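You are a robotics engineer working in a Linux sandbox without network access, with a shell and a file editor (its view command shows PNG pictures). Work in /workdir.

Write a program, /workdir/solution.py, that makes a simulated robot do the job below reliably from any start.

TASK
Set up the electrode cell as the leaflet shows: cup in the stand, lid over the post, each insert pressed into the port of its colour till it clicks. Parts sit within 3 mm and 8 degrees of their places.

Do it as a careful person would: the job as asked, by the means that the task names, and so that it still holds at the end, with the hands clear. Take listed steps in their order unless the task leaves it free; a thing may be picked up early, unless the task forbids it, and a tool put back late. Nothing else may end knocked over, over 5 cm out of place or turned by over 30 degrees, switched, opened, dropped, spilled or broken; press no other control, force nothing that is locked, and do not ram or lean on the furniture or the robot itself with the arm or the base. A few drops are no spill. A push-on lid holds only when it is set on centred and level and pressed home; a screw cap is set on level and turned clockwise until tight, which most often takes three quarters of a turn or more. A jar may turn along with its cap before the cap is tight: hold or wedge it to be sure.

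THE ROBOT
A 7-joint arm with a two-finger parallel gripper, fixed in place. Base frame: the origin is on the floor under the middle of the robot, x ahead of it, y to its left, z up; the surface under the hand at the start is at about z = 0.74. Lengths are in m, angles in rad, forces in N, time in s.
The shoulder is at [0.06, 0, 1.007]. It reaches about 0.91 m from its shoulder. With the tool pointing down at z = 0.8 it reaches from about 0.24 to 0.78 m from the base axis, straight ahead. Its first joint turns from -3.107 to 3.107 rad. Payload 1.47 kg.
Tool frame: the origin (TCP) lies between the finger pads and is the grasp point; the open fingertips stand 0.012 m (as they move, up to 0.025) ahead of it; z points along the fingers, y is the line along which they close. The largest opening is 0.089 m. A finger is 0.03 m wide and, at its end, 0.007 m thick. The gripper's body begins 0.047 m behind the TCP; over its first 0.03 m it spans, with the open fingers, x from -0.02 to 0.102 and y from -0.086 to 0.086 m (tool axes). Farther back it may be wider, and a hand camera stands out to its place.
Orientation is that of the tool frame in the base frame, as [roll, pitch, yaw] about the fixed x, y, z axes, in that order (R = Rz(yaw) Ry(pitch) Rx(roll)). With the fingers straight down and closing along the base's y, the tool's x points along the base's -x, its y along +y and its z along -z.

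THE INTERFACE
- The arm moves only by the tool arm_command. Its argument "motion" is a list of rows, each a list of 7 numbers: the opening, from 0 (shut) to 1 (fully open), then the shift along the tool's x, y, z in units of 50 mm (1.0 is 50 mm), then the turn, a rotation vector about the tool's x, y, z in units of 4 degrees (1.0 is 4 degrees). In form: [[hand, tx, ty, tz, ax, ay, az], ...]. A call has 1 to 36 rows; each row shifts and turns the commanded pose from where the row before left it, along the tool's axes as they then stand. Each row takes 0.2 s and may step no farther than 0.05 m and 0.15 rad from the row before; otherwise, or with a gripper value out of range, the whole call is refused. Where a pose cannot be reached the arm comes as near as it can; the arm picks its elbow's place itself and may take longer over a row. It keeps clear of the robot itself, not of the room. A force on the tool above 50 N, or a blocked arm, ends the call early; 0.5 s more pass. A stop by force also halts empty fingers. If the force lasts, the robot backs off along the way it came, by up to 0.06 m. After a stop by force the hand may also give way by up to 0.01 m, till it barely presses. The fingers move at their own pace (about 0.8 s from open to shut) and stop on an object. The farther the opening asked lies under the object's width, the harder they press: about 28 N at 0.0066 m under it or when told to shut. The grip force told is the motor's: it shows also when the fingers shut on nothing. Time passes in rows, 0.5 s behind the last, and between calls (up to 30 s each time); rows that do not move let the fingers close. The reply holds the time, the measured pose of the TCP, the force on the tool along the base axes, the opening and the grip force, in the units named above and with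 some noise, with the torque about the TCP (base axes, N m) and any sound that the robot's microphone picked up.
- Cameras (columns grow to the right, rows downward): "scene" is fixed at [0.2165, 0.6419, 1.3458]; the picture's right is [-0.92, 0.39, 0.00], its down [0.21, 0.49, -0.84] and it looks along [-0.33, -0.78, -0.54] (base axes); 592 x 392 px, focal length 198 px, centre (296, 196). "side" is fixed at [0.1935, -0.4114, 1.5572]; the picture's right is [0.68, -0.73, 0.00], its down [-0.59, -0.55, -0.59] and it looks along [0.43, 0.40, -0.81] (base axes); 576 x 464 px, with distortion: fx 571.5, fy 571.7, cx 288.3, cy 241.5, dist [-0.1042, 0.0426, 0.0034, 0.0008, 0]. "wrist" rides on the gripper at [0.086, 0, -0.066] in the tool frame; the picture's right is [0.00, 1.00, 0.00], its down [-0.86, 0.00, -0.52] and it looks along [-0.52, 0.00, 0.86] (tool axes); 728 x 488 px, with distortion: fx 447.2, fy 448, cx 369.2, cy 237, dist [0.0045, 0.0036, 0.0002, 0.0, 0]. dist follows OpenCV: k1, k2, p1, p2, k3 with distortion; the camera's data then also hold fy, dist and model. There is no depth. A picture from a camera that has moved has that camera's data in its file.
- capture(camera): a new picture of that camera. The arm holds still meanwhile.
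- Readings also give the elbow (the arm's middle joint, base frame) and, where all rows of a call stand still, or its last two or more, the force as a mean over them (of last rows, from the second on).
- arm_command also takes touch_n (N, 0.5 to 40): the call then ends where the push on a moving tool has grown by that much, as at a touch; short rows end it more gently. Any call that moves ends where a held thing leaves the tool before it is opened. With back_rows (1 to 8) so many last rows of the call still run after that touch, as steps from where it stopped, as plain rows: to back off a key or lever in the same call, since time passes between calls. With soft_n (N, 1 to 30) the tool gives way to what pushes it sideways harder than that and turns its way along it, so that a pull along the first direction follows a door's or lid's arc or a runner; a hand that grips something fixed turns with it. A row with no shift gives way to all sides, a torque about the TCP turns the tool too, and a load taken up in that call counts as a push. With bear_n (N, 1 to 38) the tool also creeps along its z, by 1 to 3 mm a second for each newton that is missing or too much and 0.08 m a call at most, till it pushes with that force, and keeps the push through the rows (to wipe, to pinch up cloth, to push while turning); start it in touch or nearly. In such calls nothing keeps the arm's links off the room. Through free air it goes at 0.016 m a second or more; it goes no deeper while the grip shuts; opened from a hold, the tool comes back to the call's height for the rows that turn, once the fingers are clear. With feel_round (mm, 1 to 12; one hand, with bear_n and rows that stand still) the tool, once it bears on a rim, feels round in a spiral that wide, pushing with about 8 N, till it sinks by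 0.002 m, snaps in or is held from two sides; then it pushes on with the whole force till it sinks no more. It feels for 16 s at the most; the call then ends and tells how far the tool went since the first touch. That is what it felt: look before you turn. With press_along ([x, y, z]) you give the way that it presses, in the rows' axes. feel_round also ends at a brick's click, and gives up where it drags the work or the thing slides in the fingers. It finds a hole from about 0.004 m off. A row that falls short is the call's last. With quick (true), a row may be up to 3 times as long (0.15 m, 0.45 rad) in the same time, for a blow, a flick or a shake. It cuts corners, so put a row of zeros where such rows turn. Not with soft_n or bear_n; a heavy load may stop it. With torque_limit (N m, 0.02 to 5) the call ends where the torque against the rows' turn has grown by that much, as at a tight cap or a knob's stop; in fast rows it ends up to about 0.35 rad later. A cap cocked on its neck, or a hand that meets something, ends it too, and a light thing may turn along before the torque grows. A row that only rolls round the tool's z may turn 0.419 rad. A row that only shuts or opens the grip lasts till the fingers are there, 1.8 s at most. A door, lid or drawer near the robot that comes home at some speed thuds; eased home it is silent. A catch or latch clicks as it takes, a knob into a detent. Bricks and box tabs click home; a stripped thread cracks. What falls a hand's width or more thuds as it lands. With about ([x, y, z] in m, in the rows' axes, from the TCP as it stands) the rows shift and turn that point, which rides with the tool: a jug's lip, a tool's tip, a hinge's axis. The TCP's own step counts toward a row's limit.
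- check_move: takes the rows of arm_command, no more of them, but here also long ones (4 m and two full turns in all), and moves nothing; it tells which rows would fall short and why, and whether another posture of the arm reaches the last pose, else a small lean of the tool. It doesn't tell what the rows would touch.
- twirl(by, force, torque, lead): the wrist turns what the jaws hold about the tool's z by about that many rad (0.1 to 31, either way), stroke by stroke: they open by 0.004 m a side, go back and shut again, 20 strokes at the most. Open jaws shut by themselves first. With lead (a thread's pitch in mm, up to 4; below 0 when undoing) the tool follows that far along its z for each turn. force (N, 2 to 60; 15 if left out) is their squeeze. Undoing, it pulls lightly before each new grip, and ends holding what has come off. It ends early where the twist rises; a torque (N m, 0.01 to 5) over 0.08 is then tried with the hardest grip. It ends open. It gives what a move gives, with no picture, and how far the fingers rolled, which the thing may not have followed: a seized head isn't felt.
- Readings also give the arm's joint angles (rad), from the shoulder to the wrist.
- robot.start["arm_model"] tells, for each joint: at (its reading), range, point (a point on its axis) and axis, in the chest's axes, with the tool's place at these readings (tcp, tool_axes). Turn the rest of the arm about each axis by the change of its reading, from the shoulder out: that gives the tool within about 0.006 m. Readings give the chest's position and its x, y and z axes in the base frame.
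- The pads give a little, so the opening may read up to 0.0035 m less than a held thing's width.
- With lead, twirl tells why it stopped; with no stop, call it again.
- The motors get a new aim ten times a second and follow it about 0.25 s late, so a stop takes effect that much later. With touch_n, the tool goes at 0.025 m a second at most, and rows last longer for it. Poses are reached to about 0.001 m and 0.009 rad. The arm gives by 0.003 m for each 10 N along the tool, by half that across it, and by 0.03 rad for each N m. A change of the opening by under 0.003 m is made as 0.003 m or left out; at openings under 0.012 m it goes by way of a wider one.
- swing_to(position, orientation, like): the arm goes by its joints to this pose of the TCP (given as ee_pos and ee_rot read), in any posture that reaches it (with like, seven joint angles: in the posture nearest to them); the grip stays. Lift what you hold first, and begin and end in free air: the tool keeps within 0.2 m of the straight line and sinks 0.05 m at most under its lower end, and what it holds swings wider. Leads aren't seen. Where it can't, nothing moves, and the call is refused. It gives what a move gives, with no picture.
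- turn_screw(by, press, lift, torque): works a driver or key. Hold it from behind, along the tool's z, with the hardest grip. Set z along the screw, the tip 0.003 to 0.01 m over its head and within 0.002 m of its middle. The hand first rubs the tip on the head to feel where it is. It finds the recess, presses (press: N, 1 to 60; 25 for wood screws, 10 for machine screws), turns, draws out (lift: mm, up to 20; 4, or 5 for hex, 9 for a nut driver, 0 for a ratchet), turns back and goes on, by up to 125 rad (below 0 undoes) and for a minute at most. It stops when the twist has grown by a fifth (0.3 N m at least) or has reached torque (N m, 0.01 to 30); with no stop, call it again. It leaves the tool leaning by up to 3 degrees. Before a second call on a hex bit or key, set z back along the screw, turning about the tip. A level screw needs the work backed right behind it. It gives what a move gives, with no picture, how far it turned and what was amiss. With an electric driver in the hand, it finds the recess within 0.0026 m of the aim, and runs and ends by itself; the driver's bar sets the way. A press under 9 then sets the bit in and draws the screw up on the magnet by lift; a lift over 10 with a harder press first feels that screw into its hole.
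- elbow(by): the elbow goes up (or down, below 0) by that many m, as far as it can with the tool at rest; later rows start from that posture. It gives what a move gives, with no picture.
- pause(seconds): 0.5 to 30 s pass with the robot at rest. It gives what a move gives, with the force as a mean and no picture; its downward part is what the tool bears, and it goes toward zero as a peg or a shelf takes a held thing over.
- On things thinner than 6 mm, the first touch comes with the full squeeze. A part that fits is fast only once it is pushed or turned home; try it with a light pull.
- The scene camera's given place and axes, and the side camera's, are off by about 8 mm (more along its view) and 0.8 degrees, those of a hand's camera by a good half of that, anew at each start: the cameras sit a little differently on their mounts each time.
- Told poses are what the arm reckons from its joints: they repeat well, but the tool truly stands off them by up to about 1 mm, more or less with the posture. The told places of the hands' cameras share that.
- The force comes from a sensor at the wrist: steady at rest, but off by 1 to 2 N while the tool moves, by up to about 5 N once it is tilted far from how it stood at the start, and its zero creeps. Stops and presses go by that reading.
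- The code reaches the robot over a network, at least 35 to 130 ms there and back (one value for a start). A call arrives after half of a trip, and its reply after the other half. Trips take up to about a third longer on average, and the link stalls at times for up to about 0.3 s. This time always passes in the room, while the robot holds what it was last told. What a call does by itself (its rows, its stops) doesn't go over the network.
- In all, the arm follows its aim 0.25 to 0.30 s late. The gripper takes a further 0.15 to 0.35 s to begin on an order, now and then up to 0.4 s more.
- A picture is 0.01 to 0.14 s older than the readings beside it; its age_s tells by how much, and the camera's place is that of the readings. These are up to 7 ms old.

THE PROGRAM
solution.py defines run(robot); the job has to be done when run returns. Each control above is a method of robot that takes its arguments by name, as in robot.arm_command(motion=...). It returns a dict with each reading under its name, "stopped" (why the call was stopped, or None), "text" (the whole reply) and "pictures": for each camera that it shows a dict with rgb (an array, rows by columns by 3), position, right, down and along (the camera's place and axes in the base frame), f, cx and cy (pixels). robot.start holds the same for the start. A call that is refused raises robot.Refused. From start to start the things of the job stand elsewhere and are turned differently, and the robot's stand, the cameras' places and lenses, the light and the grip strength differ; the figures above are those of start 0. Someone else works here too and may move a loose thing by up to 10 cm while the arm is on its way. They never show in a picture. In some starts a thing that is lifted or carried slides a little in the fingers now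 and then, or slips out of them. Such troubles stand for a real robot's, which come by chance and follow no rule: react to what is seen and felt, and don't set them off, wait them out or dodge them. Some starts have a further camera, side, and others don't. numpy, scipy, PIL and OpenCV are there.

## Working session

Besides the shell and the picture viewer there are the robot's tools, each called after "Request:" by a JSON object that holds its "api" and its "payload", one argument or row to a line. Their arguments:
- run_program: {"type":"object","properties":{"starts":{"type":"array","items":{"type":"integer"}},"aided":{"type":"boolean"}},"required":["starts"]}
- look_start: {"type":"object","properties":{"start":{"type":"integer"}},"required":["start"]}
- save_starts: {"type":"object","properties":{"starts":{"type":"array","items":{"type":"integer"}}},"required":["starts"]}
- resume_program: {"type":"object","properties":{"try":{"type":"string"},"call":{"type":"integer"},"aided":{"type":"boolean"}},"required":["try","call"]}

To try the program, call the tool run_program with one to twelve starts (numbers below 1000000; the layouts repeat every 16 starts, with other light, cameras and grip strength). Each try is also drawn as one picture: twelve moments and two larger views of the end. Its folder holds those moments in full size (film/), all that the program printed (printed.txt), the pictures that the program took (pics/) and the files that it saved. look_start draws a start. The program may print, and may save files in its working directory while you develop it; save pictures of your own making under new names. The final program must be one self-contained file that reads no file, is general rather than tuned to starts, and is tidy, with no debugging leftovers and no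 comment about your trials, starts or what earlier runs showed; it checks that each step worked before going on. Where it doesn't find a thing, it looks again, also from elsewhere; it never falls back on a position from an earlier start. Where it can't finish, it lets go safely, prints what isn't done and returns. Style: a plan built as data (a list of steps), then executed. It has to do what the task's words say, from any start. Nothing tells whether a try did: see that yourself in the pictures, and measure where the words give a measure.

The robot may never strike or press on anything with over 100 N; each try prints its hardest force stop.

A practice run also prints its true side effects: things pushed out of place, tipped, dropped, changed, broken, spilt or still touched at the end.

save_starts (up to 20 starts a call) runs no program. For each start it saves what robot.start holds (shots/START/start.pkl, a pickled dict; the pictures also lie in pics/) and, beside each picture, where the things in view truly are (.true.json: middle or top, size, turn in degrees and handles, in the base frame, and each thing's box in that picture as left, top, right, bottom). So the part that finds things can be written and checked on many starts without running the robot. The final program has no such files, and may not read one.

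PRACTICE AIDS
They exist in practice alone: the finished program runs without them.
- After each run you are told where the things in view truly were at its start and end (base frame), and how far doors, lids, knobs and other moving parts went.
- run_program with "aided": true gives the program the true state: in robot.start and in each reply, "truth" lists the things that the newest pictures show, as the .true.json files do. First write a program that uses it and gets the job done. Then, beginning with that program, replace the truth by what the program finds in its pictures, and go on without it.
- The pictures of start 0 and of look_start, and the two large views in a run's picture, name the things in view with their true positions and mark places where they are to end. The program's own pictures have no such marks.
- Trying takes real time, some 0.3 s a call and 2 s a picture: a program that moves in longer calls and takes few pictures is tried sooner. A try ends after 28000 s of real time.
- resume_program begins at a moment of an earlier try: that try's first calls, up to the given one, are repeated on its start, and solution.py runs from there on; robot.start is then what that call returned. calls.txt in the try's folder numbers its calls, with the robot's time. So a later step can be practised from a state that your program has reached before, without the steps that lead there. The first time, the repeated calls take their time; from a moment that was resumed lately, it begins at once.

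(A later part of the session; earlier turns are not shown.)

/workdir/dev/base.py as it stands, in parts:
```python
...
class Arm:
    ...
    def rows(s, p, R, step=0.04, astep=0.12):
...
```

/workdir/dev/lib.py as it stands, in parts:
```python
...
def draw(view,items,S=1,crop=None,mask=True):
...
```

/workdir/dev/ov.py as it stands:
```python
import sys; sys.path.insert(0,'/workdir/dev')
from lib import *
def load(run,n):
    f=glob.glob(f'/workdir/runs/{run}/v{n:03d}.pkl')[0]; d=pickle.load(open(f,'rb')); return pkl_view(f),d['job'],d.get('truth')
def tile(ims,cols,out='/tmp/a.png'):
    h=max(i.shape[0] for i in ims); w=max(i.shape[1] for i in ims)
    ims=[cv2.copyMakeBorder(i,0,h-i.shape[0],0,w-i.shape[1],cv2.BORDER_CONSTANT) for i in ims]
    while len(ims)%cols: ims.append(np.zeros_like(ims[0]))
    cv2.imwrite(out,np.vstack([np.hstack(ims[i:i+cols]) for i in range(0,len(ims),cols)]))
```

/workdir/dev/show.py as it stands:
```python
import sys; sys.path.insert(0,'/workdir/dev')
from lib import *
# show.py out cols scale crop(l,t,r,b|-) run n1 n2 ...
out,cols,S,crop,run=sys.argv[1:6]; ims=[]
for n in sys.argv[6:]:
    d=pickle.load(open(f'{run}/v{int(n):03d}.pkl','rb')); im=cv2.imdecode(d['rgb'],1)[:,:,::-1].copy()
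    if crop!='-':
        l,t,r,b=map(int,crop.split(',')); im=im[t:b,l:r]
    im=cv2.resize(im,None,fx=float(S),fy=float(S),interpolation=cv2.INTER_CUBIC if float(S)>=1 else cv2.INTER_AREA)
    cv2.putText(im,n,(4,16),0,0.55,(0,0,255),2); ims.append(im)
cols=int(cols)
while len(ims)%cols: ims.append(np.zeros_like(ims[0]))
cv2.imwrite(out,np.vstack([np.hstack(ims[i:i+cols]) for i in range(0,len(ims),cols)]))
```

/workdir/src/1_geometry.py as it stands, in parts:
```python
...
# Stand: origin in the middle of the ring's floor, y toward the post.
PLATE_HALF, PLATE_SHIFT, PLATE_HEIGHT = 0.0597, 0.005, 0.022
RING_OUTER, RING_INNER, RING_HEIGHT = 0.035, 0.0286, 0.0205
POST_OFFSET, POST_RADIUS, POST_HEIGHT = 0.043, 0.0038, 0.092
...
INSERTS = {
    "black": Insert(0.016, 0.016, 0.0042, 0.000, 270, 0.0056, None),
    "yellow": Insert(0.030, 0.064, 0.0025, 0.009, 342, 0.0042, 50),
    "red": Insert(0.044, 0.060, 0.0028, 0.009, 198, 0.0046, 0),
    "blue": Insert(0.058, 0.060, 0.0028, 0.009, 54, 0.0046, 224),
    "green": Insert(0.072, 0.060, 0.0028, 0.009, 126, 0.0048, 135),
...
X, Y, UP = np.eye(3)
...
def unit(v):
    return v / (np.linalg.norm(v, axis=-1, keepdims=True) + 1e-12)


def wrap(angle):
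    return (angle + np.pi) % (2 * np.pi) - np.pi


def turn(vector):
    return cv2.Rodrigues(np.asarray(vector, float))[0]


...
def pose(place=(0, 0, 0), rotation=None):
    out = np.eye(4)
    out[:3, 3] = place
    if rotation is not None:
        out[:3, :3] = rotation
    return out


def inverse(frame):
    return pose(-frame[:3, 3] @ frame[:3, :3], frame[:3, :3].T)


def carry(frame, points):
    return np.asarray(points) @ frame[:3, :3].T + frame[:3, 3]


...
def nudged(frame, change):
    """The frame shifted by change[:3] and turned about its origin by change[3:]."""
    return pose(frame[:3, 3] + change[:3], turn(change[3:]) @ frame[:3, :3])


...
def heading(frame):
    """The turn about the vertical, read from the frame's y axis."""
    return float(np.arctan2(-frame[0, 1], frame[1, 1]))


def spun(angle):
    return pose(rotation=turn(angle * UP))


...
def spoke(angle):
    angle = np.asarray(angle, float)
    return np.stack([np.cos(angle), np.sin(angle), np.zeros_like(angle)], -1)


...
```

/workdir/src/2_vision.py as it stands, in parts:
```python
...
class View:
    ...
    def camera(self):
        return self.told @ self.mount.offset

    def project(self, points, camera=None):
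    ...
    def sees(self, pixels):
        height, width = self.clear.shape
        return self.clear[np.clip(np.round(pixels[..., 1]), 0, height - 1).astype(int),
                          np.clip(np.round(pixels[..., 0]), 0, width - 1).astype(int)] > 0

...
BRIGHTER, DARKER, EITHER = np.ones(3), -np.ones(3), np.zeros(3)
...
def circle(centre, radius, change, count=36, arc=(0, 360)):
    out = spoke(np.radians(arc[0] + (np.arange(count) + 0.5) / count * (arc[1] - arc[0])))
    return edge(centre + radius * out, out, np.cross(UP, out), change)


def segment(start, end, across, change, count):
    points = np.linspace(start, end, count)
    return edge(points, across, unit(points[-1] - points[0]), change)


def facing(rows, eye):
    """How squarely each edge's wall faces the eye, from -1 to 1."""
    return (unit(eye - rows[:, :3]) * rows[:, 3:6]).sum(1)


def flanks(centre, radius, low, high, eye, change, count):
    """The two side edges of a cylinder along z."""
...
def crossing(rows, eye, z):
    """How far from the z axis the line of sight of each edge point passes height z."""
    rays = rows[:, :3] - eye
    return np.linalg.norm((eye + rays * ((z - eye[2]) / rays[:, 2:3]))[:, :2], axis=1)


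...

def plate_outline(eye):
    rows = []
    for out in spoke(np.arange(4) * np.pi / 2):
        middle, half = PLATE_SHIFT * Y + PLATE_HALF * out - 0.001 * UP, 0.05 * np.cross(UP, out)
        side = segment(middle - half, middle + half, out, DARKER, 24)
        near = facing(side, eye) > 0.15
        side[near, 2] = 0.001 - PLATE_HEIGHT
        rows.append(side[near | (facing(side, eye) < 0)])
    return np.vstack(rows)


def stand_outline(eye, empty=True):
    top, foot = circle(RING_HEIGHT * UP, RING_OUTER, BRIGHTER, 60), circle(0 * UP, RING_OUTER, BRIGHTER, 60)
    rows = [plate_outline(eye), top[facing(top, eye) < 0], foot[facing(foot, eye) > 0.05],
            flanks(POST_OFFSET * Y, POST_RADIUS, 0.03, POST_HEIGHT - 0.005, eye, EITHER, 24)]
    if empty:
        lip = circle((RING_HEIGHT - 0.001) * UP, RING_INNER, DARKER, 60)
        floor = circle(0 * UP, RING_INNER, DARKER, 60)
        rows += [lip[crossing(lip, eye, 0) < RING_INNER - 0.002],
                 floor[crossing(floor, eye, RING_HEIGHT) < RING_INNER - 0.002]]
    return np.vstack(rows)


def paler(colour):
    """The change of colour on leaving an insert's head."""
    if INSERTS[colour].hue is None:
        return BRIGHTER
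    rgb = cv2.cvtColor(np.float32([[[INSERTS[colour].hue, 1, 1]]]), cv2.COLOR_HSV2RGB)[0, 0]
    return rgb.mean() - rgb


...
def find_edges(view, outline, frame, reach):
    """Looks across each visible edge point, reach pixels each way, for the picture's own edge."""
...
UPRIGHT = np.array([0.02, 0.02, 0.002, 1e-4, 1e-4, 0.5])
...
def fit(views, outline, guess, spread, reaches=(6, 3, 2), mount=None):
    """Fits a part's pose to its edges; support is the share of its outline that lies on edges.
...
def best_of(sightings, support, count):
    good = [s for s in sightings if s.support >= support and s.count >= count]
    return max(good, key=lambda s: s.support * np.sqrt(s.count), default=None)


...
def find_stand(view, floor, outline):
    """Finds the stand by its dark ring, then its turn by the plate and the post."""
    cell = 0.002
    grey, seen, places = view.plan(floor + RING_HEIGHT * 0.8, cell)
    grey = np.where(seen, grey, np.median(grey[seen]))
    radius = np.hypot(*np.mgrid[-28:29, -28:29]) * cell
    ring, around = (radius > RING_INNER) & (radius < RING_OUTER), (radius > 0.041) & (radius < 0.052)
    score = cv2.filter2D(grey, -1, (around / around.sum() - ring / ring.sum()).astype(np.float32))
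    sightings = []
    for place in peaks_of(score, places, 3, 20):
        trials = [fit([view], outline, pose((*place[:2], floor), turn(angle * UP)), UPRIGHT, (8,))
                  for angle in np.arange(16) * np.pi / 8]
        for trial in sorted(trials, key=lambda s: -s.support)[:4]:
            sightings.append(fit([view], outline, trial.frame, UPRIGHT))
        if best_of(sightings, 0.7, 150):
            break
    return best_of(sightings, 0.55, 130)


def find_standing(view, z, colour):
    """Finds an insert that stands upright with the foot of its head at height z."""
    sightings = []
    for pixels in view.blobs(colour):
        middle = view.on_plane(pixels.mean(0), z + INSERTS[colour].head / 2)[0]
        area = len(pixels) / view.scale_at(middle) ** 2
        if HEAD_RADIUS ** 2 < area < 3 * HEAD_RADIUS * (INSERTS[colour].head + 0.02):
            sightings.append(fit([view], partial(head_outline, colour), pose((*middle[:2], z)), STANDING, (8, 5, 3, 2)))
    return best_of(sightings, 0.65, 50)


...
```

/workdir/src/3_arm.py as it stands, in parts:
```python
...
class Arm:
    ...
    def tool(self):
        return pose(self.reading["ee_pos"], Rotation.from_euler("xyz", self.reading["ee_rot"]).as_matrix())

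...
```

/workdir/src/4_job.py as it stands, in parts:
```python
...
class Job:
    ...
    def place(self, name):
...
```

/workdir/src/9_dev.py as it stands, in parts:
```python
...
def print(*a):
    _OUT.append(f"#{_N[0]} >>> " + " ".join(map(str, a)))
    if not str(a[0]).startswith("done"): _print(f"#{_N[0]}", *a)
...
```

View /tmp/a.png

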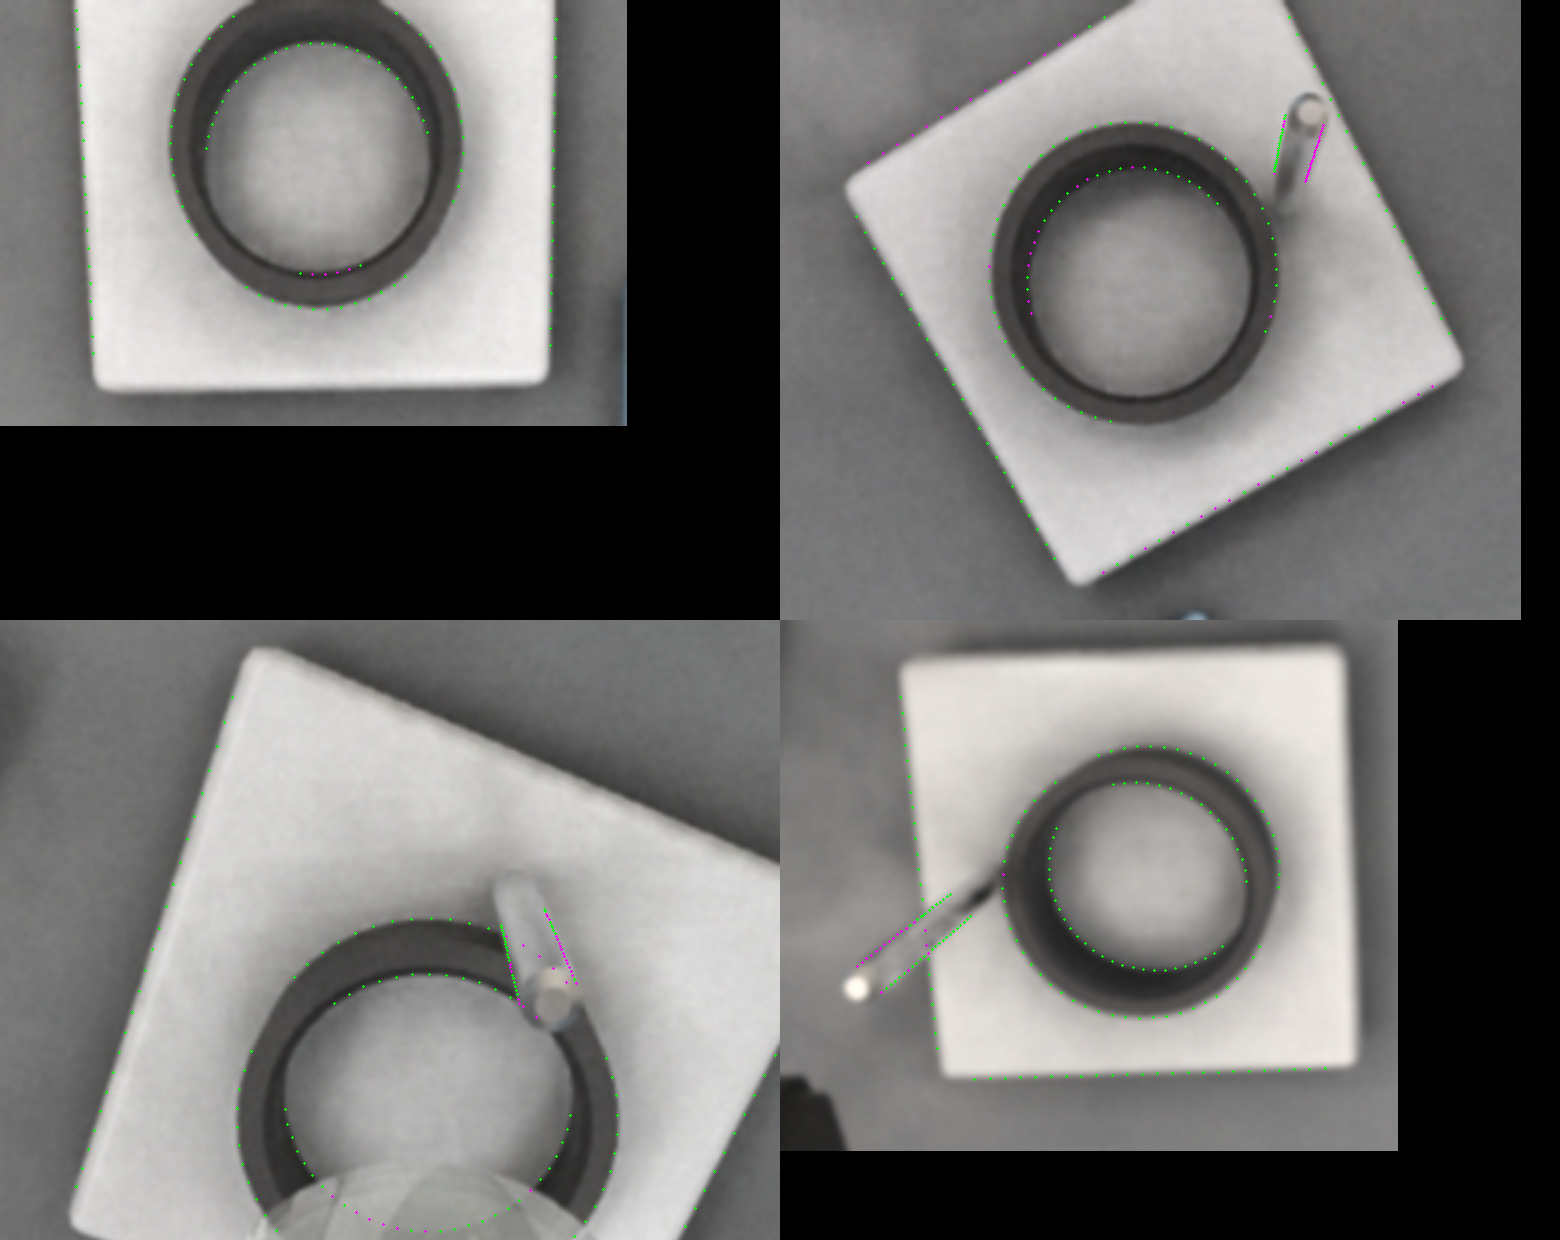

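```bash
cd /workdir; export OMP_NUM_THREADS=1; python3 dev/show.py /tmp/b1.png 3 0.7 - runs/007_start12 3 5 7; python3 dev/show.py /tmp/b2.png 3 0.7 - runs/007_start2 3 5 7; python3 dev/show.py /tmp/b3.png 3 0.7 - runs/007_start3 3 5 7; python3 -c "
import cv2,numpy as np
cv2.imwrite('/tmp/a.png',np.vstack([cv2.imread(f'/tmp/b{i}.png') for i in (1,2,3)]))"; grep -E '^  \.[1-8] ' runs/007_start12/notes.txt
```

```text
  .1 t0.9 elbow 0 ['by=0.2'] p[0.4418, -0.1379, 1.0544] F[0.0, -0.1, 0.0] w0.0887 g0.1 j7 2.704 {'out of reach, approached as far as the arm can': 'row 1'}
  .2 t8.1 arm_c 33  p[0.6074, 0.3216, 1.0276] F[-0.71, 0.03, 0.63] w0.0887 g0.0 j7 0.258 
  .4 t10.6 arm_c 9  p[0.6051, 0.0678, 1.0277] F[-1.35, -0.45, 0.7] w0.0887 g0.1 j7 -0.016 
  .6 t13.1 arm_c 9  p[0.6054, -0.1956, 1.0285] F[-1.37, -0.64, 0.77] w0.0887 g0.0 j7 0.045 
  .8 t19.5 arm_c 16  p[0.6591, 0.3479, 0.9743] F[-0.8, 0.08, 0.36] w0.0887 g0.0 j7 0.312 
```

View /tmp/a.png

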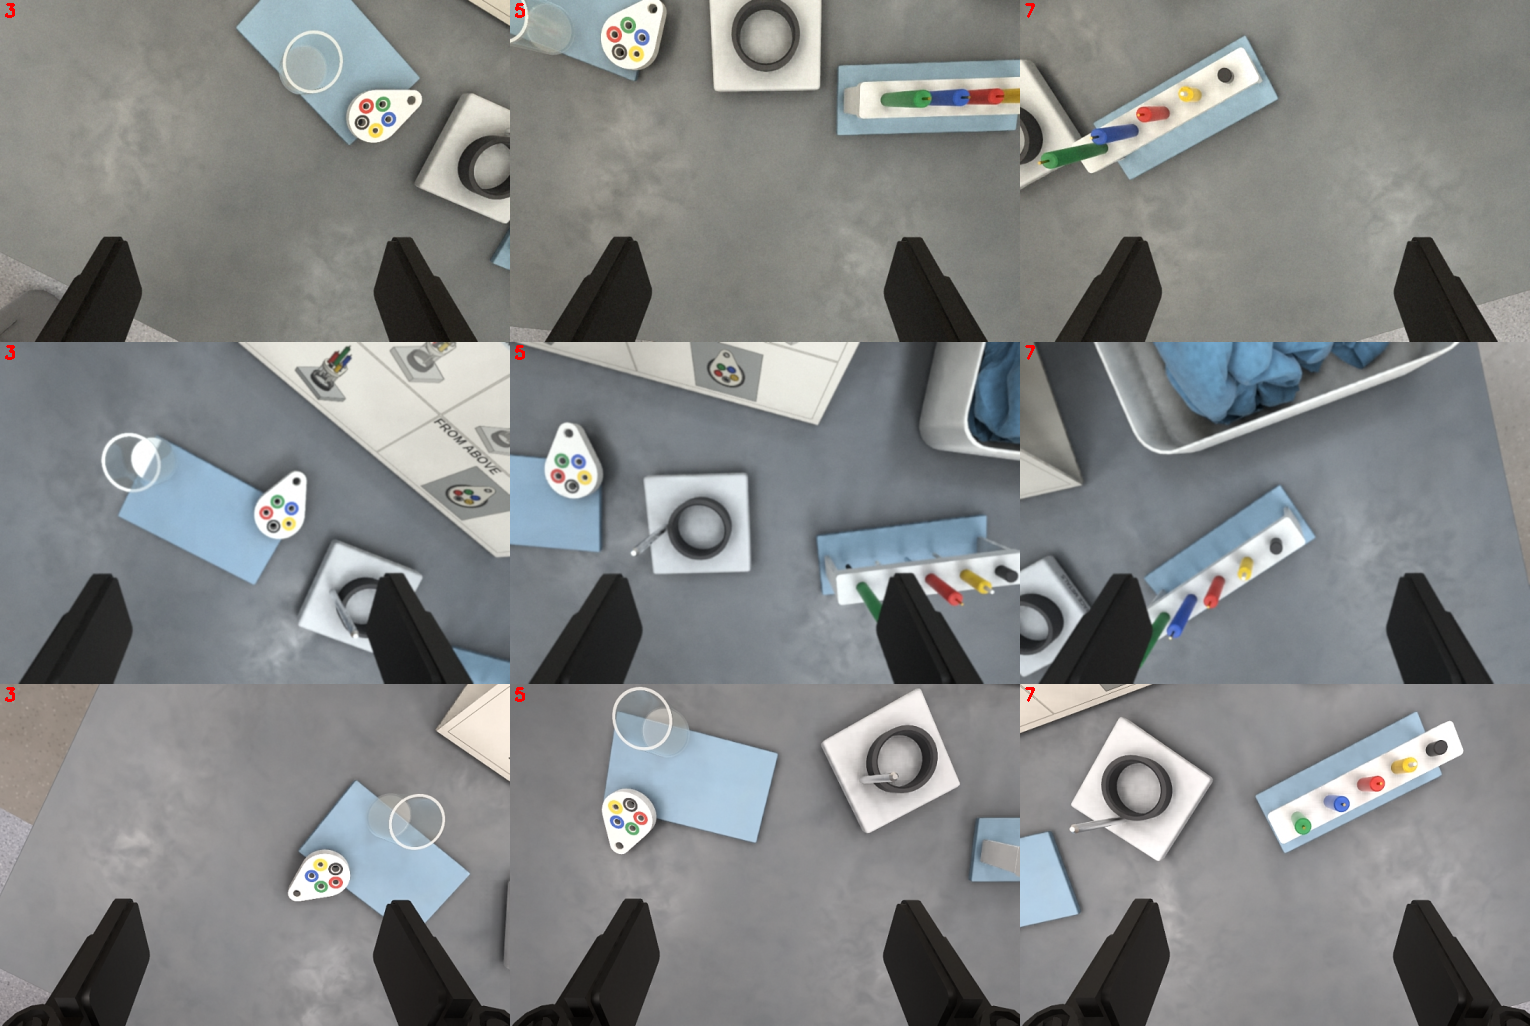

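```bash
cd /workdir/dev; export OMP_NUM_THREADS=1; cat > /tmp/t.py <<'E'
import sys; sys.path.insert(0,'/workdir/dev')
from ov import *
ims=[]
for run in ['007_start1','007_start2','007_start3','007_start12']:
    fs=sorted(glob.glob(f'/workdir/runs/{run}/v*.pkl')); ns=[int(f[-7:-4]) for f in fs]
    v2,j2,_=load(run,max(n for n in ns if n<62)); fr=j2['where']['stand']
    k=0
    for n in ns:
        if n>60: break
        v,j,tr=load(run,n); v.mount.offset=v2.mount.offset
        e=carry(inverse(fr),v.camera[:3,3]); R=plate_outline(e); near=R[R[:,2]<-.01]
        c=v.sees(v.project(carry(fr,near[:,:3]))).sum() if len(near) else 0
        if c>15 and v.sees(v.project(fr[:3,3])) and k<3:
            k+=1; print(run,n,c,facing(near,e).mean())
            im=draw(v,[(stand_outline,fr)],2,True,False); ims.append(im[:440,:520])
tile(ims,4)
E
python3 /tmp/t.py
```

```text
007_start1 7 38 0.3367442102363604
007_start1 11 24 0.2889526547779029
007_start1 13 24 0.7005306344109593
007_start2 3 47 0.2368572139117117
007_start2 7 16 0.6265516895152994
007_start2 11 21 0.26925562608336223
007_start3 5 24 0.19832727953941312
007_start3 7 24 0.1723876800979248
007_start3 23 24 0.246946157314024
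007_start12 3 24 0.482932448470556
007_start12 11 24 0.2956654603813482
007_start12 13 48 0.39388253492004904
```

View /tmp/a.png

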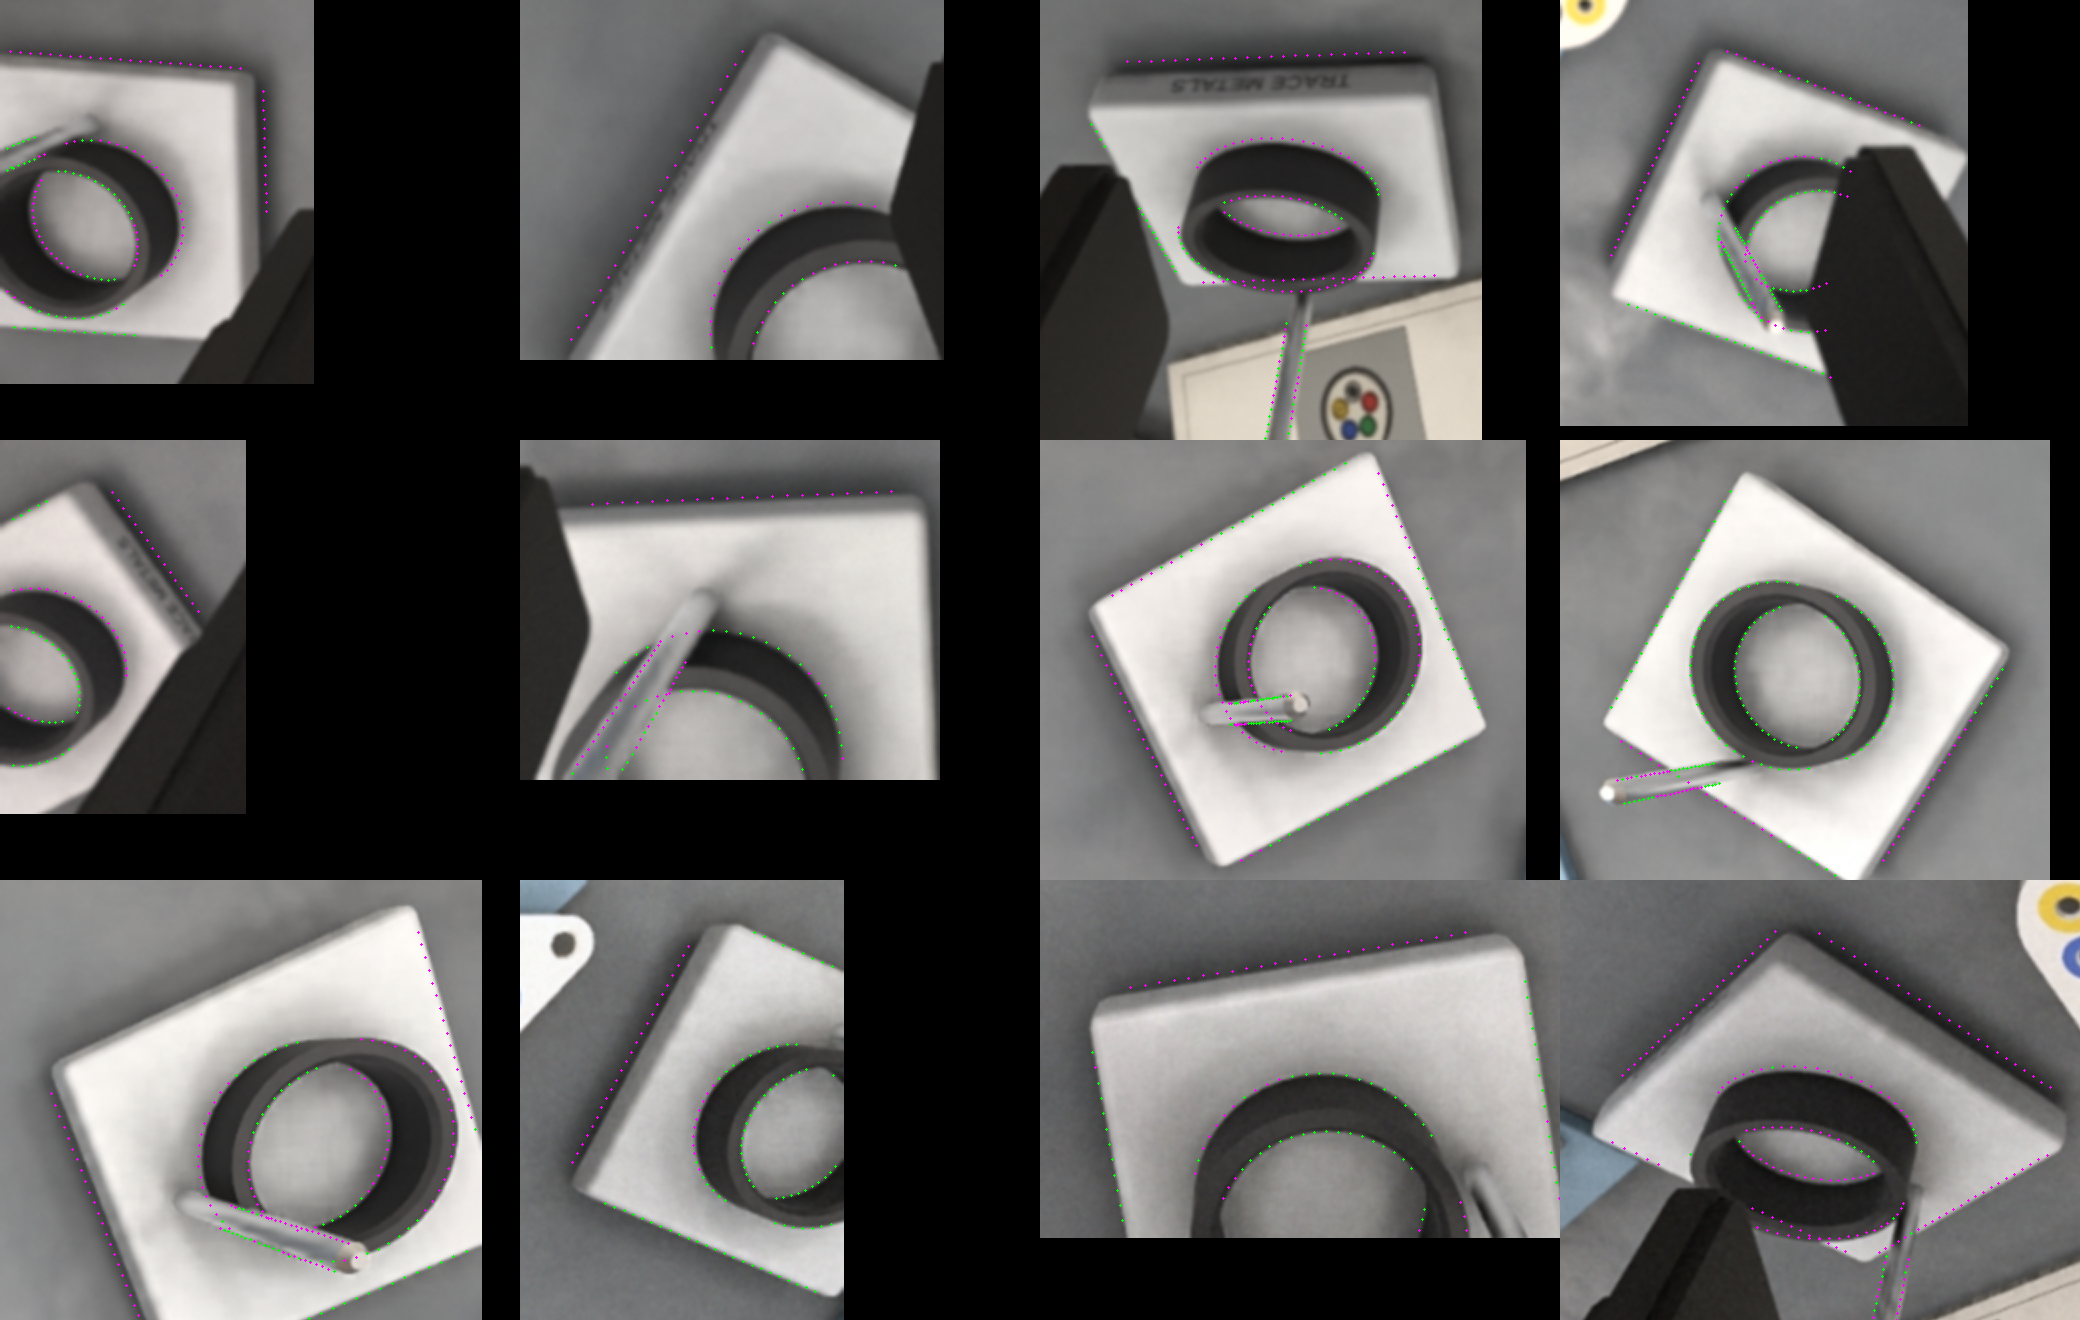

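```bash
cd /workdir/dev; export OMP_NUM_THREADS=1; cat > t_stand.py <<'E'
from ov import *
from scipy.optimize import least_squares
data=[]
for run in sorted(os.path.basename(r) for r in glob.glob('/workdir/runs/'+sys.argv[1])):
    fs=sorted(glob.glob(f'/workdir/runs/{run}/v*.pkl')); ns=[int(f[-7:-4]) for f in fs]
    v2,j2,_=load(run,max(n for n in ns if n<62)); fr=j2['where']['stand'].copy(); fr[2,3]=.7612
    for n in ns:
        v,j,tr=load(run,n); v.mount.offset=v2.mount.offset
        if j['seated'] or n>60: break
        if v.sees(v.project(fr[:3,3])): data.append((run,v,fr))
names=['far','near','shift','top','H','foot','lip','lipz','floor','post','poff']
p0=np.array([.0592,.0588,.005,.0348,.0205,.0347,.0285,.0195,.0285,.0038,.043])
def model(p,e,keep=None):
    P=dict(zip(names,p)); rows=[]
    for out in spoke(np.arange(4)*np.pi/2):
        h=.05*np.cross(UP,out); m=P['shift']*Y+.059*out
        near=unit(e-m)@out>0.03
        m=P['shift']*Y+P['near' if near else 'far']*out-.001*UP
        rows.append(segment(m-h,m+h,out,DARKER,24))
    rows+= [circle(P['H']*UP,P['top'],BRIGHTER,60),circle(0*UP,P['foot'],BRIGHTER,60),circle(P['lipz']*UP,P['lip'],DARKER,60),circle(0*UP,P['floor'],DARKER,60)]
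    if keep is None:
        keep=np.concatenate([np.ones(96,bool),facing(rows[4],e)<0,facing(rows[5],e)>.05,crossing(rows[6],e,0)<.0265,crossing(rows[7],e,.0205)<.0265])
    return np.vstack(rows)[keep],keep
runs=sorted({d[0] for d in data}); x=np.concatenate([p0,np.zeros(3*len(runs))])
def frame(x,run,fr): k=len(p0)+3*runs.index(run); return nudged(fr,np.array([x[k],x[k+1],0,0,0,x[k+2]]))
for it,reach in enumerate((4,3,2)):
    E=[]
    for run,v,fr in data:
        f=frame(x,run,fr); e=carry(inverse(f),v.camera[:3,3]); R,keep=model(x[:len(p0)],e)
        vis=v.sees(v.project(carry(f,R[:,:3]))); p,q,n,ok=find_edges(v,lambda _:R,f,reach); E.append((e,keep,vis,q,n,ok))
    def res(x):
        out=[]
        for (run,v,fr),(e,keep,vis,q,n,ok) in zip(data,E):
            R,_=model(x[:len(p0)],e,keep); out.append(((v.project(carry(frame(x,run,fr),R[vis,:3]))-q)*n).sum(1)[ok])
        return np.concatenate(out+[(x[:len(p0)]-p0)*100])
    x=least_squares(res,x,loss='cauchy',f_scale=.5,x_scale=1e-3).x
    r=res(x); print(len(data),dict(zip(names,np.round(x*1e3,2))),np.mean(np.abs(r)<.9))
print(np.round(x[len(p0):]*1e3,1))
E
python3 t_stand.py '007*'
```

```text
43 {'far': np.float64(59.16), 'near': np.float64(59.4), 'shift': np.float64(5.08), 'top': np.float64(34.8), 'H': np.float64(20.17), 'foot': np.float64(34.78), 'lip': np.float64(28.18), 'lipz': np.float64(17.93), 'floor': np.float64(28.27), 'post': np.float64(3.8), 'poff': np.float64(43.0)} 0.8244020587344838
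43 {'far': np.float64(59.16), 'near': np.float64(59.48), 'shift': np.float64(5.09), 'top': np.float64(34.8), 'H': np.float64(20.14), 'foot': np.float64(34.79), 'lip': np.float64(28.19), 'lipz': np.float64(17.93), 'floor': np.float64(28.27), 'post': np.float64(3.8), 'poff': np.float64(43.0)} 0.8322005739314303
43 {'far': np.float64(59.16), 'near': np.float64(59.46), 'shift': np.float64(5.1), 'top': np.float64(34.8), 'H': np.float64(20.14), 'foot': np.float64(34.79), 'lip': np.float64(28.19), 'lipz': np.float64(17.93), 'floor': np.float64(28.27), 'post': np.float64(3.8), 'poff': np.float64(43.0)} 0.8497322111706197
[ 0.4  0.1 -1.3  0.3  0.4  1.5  0.1  0.3 -1.6  0.7 -0.1 -5.7]
```

```bash
cd /workdir; export OMP_NUM_THREADS=1; python3 - <<'E'
import re
s=open('src/1_geometry.py').read()
s=s.replace("PLATE_HALF, PLATE_SHIFT, PLATE_HEIGHT = 0.0597, 0.005, 0.022","PLATE_HALF, PLATE_SHIFT, PLATE_HEIGHT = 0.0593, 0.005, 0.022")
s=s.replace("RING_OUTER, RING_INNER, RING_HEIGHT = 0.035, 0.0286, 0.0205","RING_OUTER, RING_INNER, RING_HEIGHT = 0.0348, 0.02825, 0.0201")
open('src/1_geometry.py','w').write(s)
s=open('src/2_vision.py').read()
a=s.index("def plate_outline"); b=s.index("def paler")
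s=s[:a]+'''def stand_outline(eye, empty=True):
    top, foot = circle(RING_HEIGHT * UP, RING_OUTER, BRIGHTER, 60), circle(0 * UP, RING_OUTER, BRIGHTER, 60)
    rows = [top[facing(top, eye) < 0], foot[facing(foot, eye) > 0.05],
            flanks(POST_OFFSET * Y, POST_RADIUS, 0.03, POST_HEIGHT - 0.005, eye, EITHER, 12)]
    for out in spoke(np.arange(4) * np.pi / 2):
        middle, half = PLATE_SHIFT * Y + PLATE_HALF * out - 0.001 * UP, 0.05 * np.cross(UP, out)
        rows.append(segment(middle - half, middle + half, out, DARKER, 30))
    if empty:
        lip = circle((RING_HEIGHT - 0.002) * UP, RING_INNER, DARKER, 60)
        floor = circle(0 * UP, RING_INNER, DARKER, 60)
        rows += [lip[crossing(lip, eye, 0) < RING_INNER - 0.002],
                 floor[crossing(floor, eye, RING_HEIGHT) < RING_INNER - 0.002]]
    return np.vstack(rows)


'''+s[b:]
a=s.index("        trials = [fit([view], outline, pose((*place[:2], floor)"); b=s.index("def find_standing")
s=s[:a]+'''        trials = [fit([view], outline, pose((*place[:2], floor), turn(angle * UP)), UPRIGHT, (8, 5))
                  for angle in np.arange(6) * np.pi / 12]
        square = max(trials, key=lambda s: s.support).frame
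        sightings += [fit([view], outline, square @ spun(angle), UPRIGHT, (9, 5, 3, 2)) for angle in np.arange(4) * np.pi / 2]
        if best_of(sightings, 0.75, 150):
            break
    return best_of(sightings, 0.6, 150)


'''+s[b:]
open('src/2_vision.py','w').write(s)
E
cd dev; cat > /tmp/t.py <<'E'
import sys; sys.path.insert(0,'/workdir/dev')
from ov import *
for run in ['007_start1','007_start2','007_start3','007_start12']:
    fs=sorted(glob.glob(f'/workdir/runs/{run}/v*.pkl')); ns=[int(f[-7:-4]) for f in fs]
    v2,j2,_=load(run,max(n for n in ns if n<62)); fr=j2['where']['stand']
    for n in ns[:11]:
        v,j,tr=load(run,n); v.mount.offset=v2.mount.offset
        if not v.sees(v.project(fr[:3,3])): continue
        t=time.time(); s=find_stand(v,.762,stand_outline); t=time.time()-t
        alts=[fit([v],stand_outline,fr@spun(a),UPRIGHT,(9,5,3,2)) for a in np.arange(4)*np.pi/2]
        print(run,n,None if not s else (np.round(1e3*(s.frame-fr)[:3,3],1),round(np.degrees(wrap(heading(s.frame)-heading(fr))),1),round(s.support,2),s.count),[round(a.support,2) for a in alts],round(t,1))
E
python3 /tmp/t.py
```

```text
007_start1 5 (array([0.9, 0.1, 3.1]), np.float64(-0.1), 0.98, 222) [0.98, 0.41, 0.6, 0.43] 0.1
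007_start1 7 (array([  7.6, -15.9,  12.4]), np.float64(90.4), 0.6, 150) [0.98, 0.63, 0.67, 0.6] 0.3
007_start1 11 None [0.9, 0.68, 0.54, 0.84] 0.3
007_start1 13 None [0.76, 0.49, 0.59, 0.54] 0.4
007_start1 15 None [0.86, 0.48, 0.65, 0.55] 0.3
007_start1 17 None [0.99, 0.51, 0.61, 0.52] 0.3
007_start1 23 (array([0.4, 0.1, 2.5]), np.float64(-0.2), 0.99, 224) [0.99, 0.47, 0.62, 0.42] 0.1
007_start2 3 (array([-0.4, -0.3, -0.4]), np.float64(-0.1), 0.85, 178) [0.85, 0.36, 0.63, 0.61] 0.1
007_start2 5 (array([ 0.5, -0.3,  1.3]), np.float64(-0.2), 0.82, 244) [0.8, 0.48, 0.59, 0.52] 0.1
007_start2 7 None [0.99, 0.76, 0.62, 0.83] 0.3
007_start2 11 None [0.85, 0.44, 0.52, 0.49] 0.3
007_start2 13 None [0.73, 0.51, 0.58, 0.5] 0.3
007_start2 17 (array([4.2, 6.6, 1.3]), np.float64(89.7), 0.68, 171) [0.85, 0.69, 0.57, 0.56] 0.3
007_start2 21 None [0.69, 0.57, 0.63, 0.57] 0.3
007_start2 23 (array([-0.2,  0.7,  1.1]), np.float64(-0.0), 0.98, 246) [0.98, 0.47, 0.66, 0.54] 0.1
007_start3 5 (array([0.5, 0.3, 2.4]), np.float64(-0.3), 0.98, 247) [0.98, 0.47, 0.64, 0.48] 0.1
007_start3 7 (array([ 0.3, -0.3,  0.5]), np.float64(-0.2), 0.89, 247) [0.91, 0.39, 0.65, 0.49] 0.1
007_start3 23 (array([0.6, 0.2, 1.9]), np.float64(-0.4), 0.92, 237) [0.92, 0.49, 0.75, 0.48] 0.1
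007_start12 3 (array([4. , 5.4, 2.5]), np.float64(90.0), 0.63, 160) [0.98, 0.57, 0.6, 0.57] 0.3
007_start12 5 (array([-0.3,  0.4,  2.8]), np.float64(-0.0), 0.99, 151) [0.97, 0.5, 0.7, 0.49] 0.1
007_start12 11 None [0.91, 0.57, 0.65, 0.51] 0.3
007_start12 13 None [0.88, 0.48, 0.57, 0.53] 0.3
007_start12 15 None [0.82, 0.66, 0.69, 0.64] 0.3
007_start12 17 None [0.93, 0.38, 0.64, 0.62] 0.3
007_start12 23 (array([1. , 0.6, 2.5]), np.float64(0.1), 0.86, 240) [0.86, 0.45, 0.61, 0.46] 0.1
```

```bash
cd /workdir; export OMP_NUM_THREADS=1; python3 - <<'E'
s=open('src/2_vision.py').read()
old=s[s.index("        sightings += [fit([view], outline, square @ spun"):s.index("def find_standing")]
new='''        trials = [fit([view], outline, square @ spun(angle), UPRIGHT, (9, 5, 3, 2)) for angle in np.arange(4) * np.pi / 2]
        sightings.append(max(trials, key=lambda s: s.support))
    return best_of(sightings, 0.74, 140)


'''
s=s.replace(old,new)
open('src/2_vision.py','w').write(s)
E
cd dev; cat > /tmp/t.py <<'E'
import sys; sys.path.insert(0,'/workdir/dev')
from ov import *
ims=[]
for run in ['007_start1','007_start2','007_start3','007_start12']:
    fs=sorted(glob.glob(f'/workdir/runs/{run}/v*.pkl')); ns=[int(f[-7:-4]) for f in fs]
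    prev=None; seen=set()
    for i,n in enumerate(ns[:-1]):
        v,j,tr=load(run,n)
        c=j['held']
        if c in INSERTS and c not in seen:
            seen.add(c); print(run,n,c)
            v2,j2,_=load(run,ns[i+1])
            im=draw(v2,[(partial(insert_outline,c),v2.tool@j2['hold'])],3,(300,130,440,420),False); ims.append(im)
tile(ims,5)
E
python3 /tmp/t.py
```

```text
007_start1 84 black
007_start2 93 black
007_start2 166 yellow
007_start2 213 red
007_start12 96 black
007_start12 136 yellow
007_start12 215 red
```

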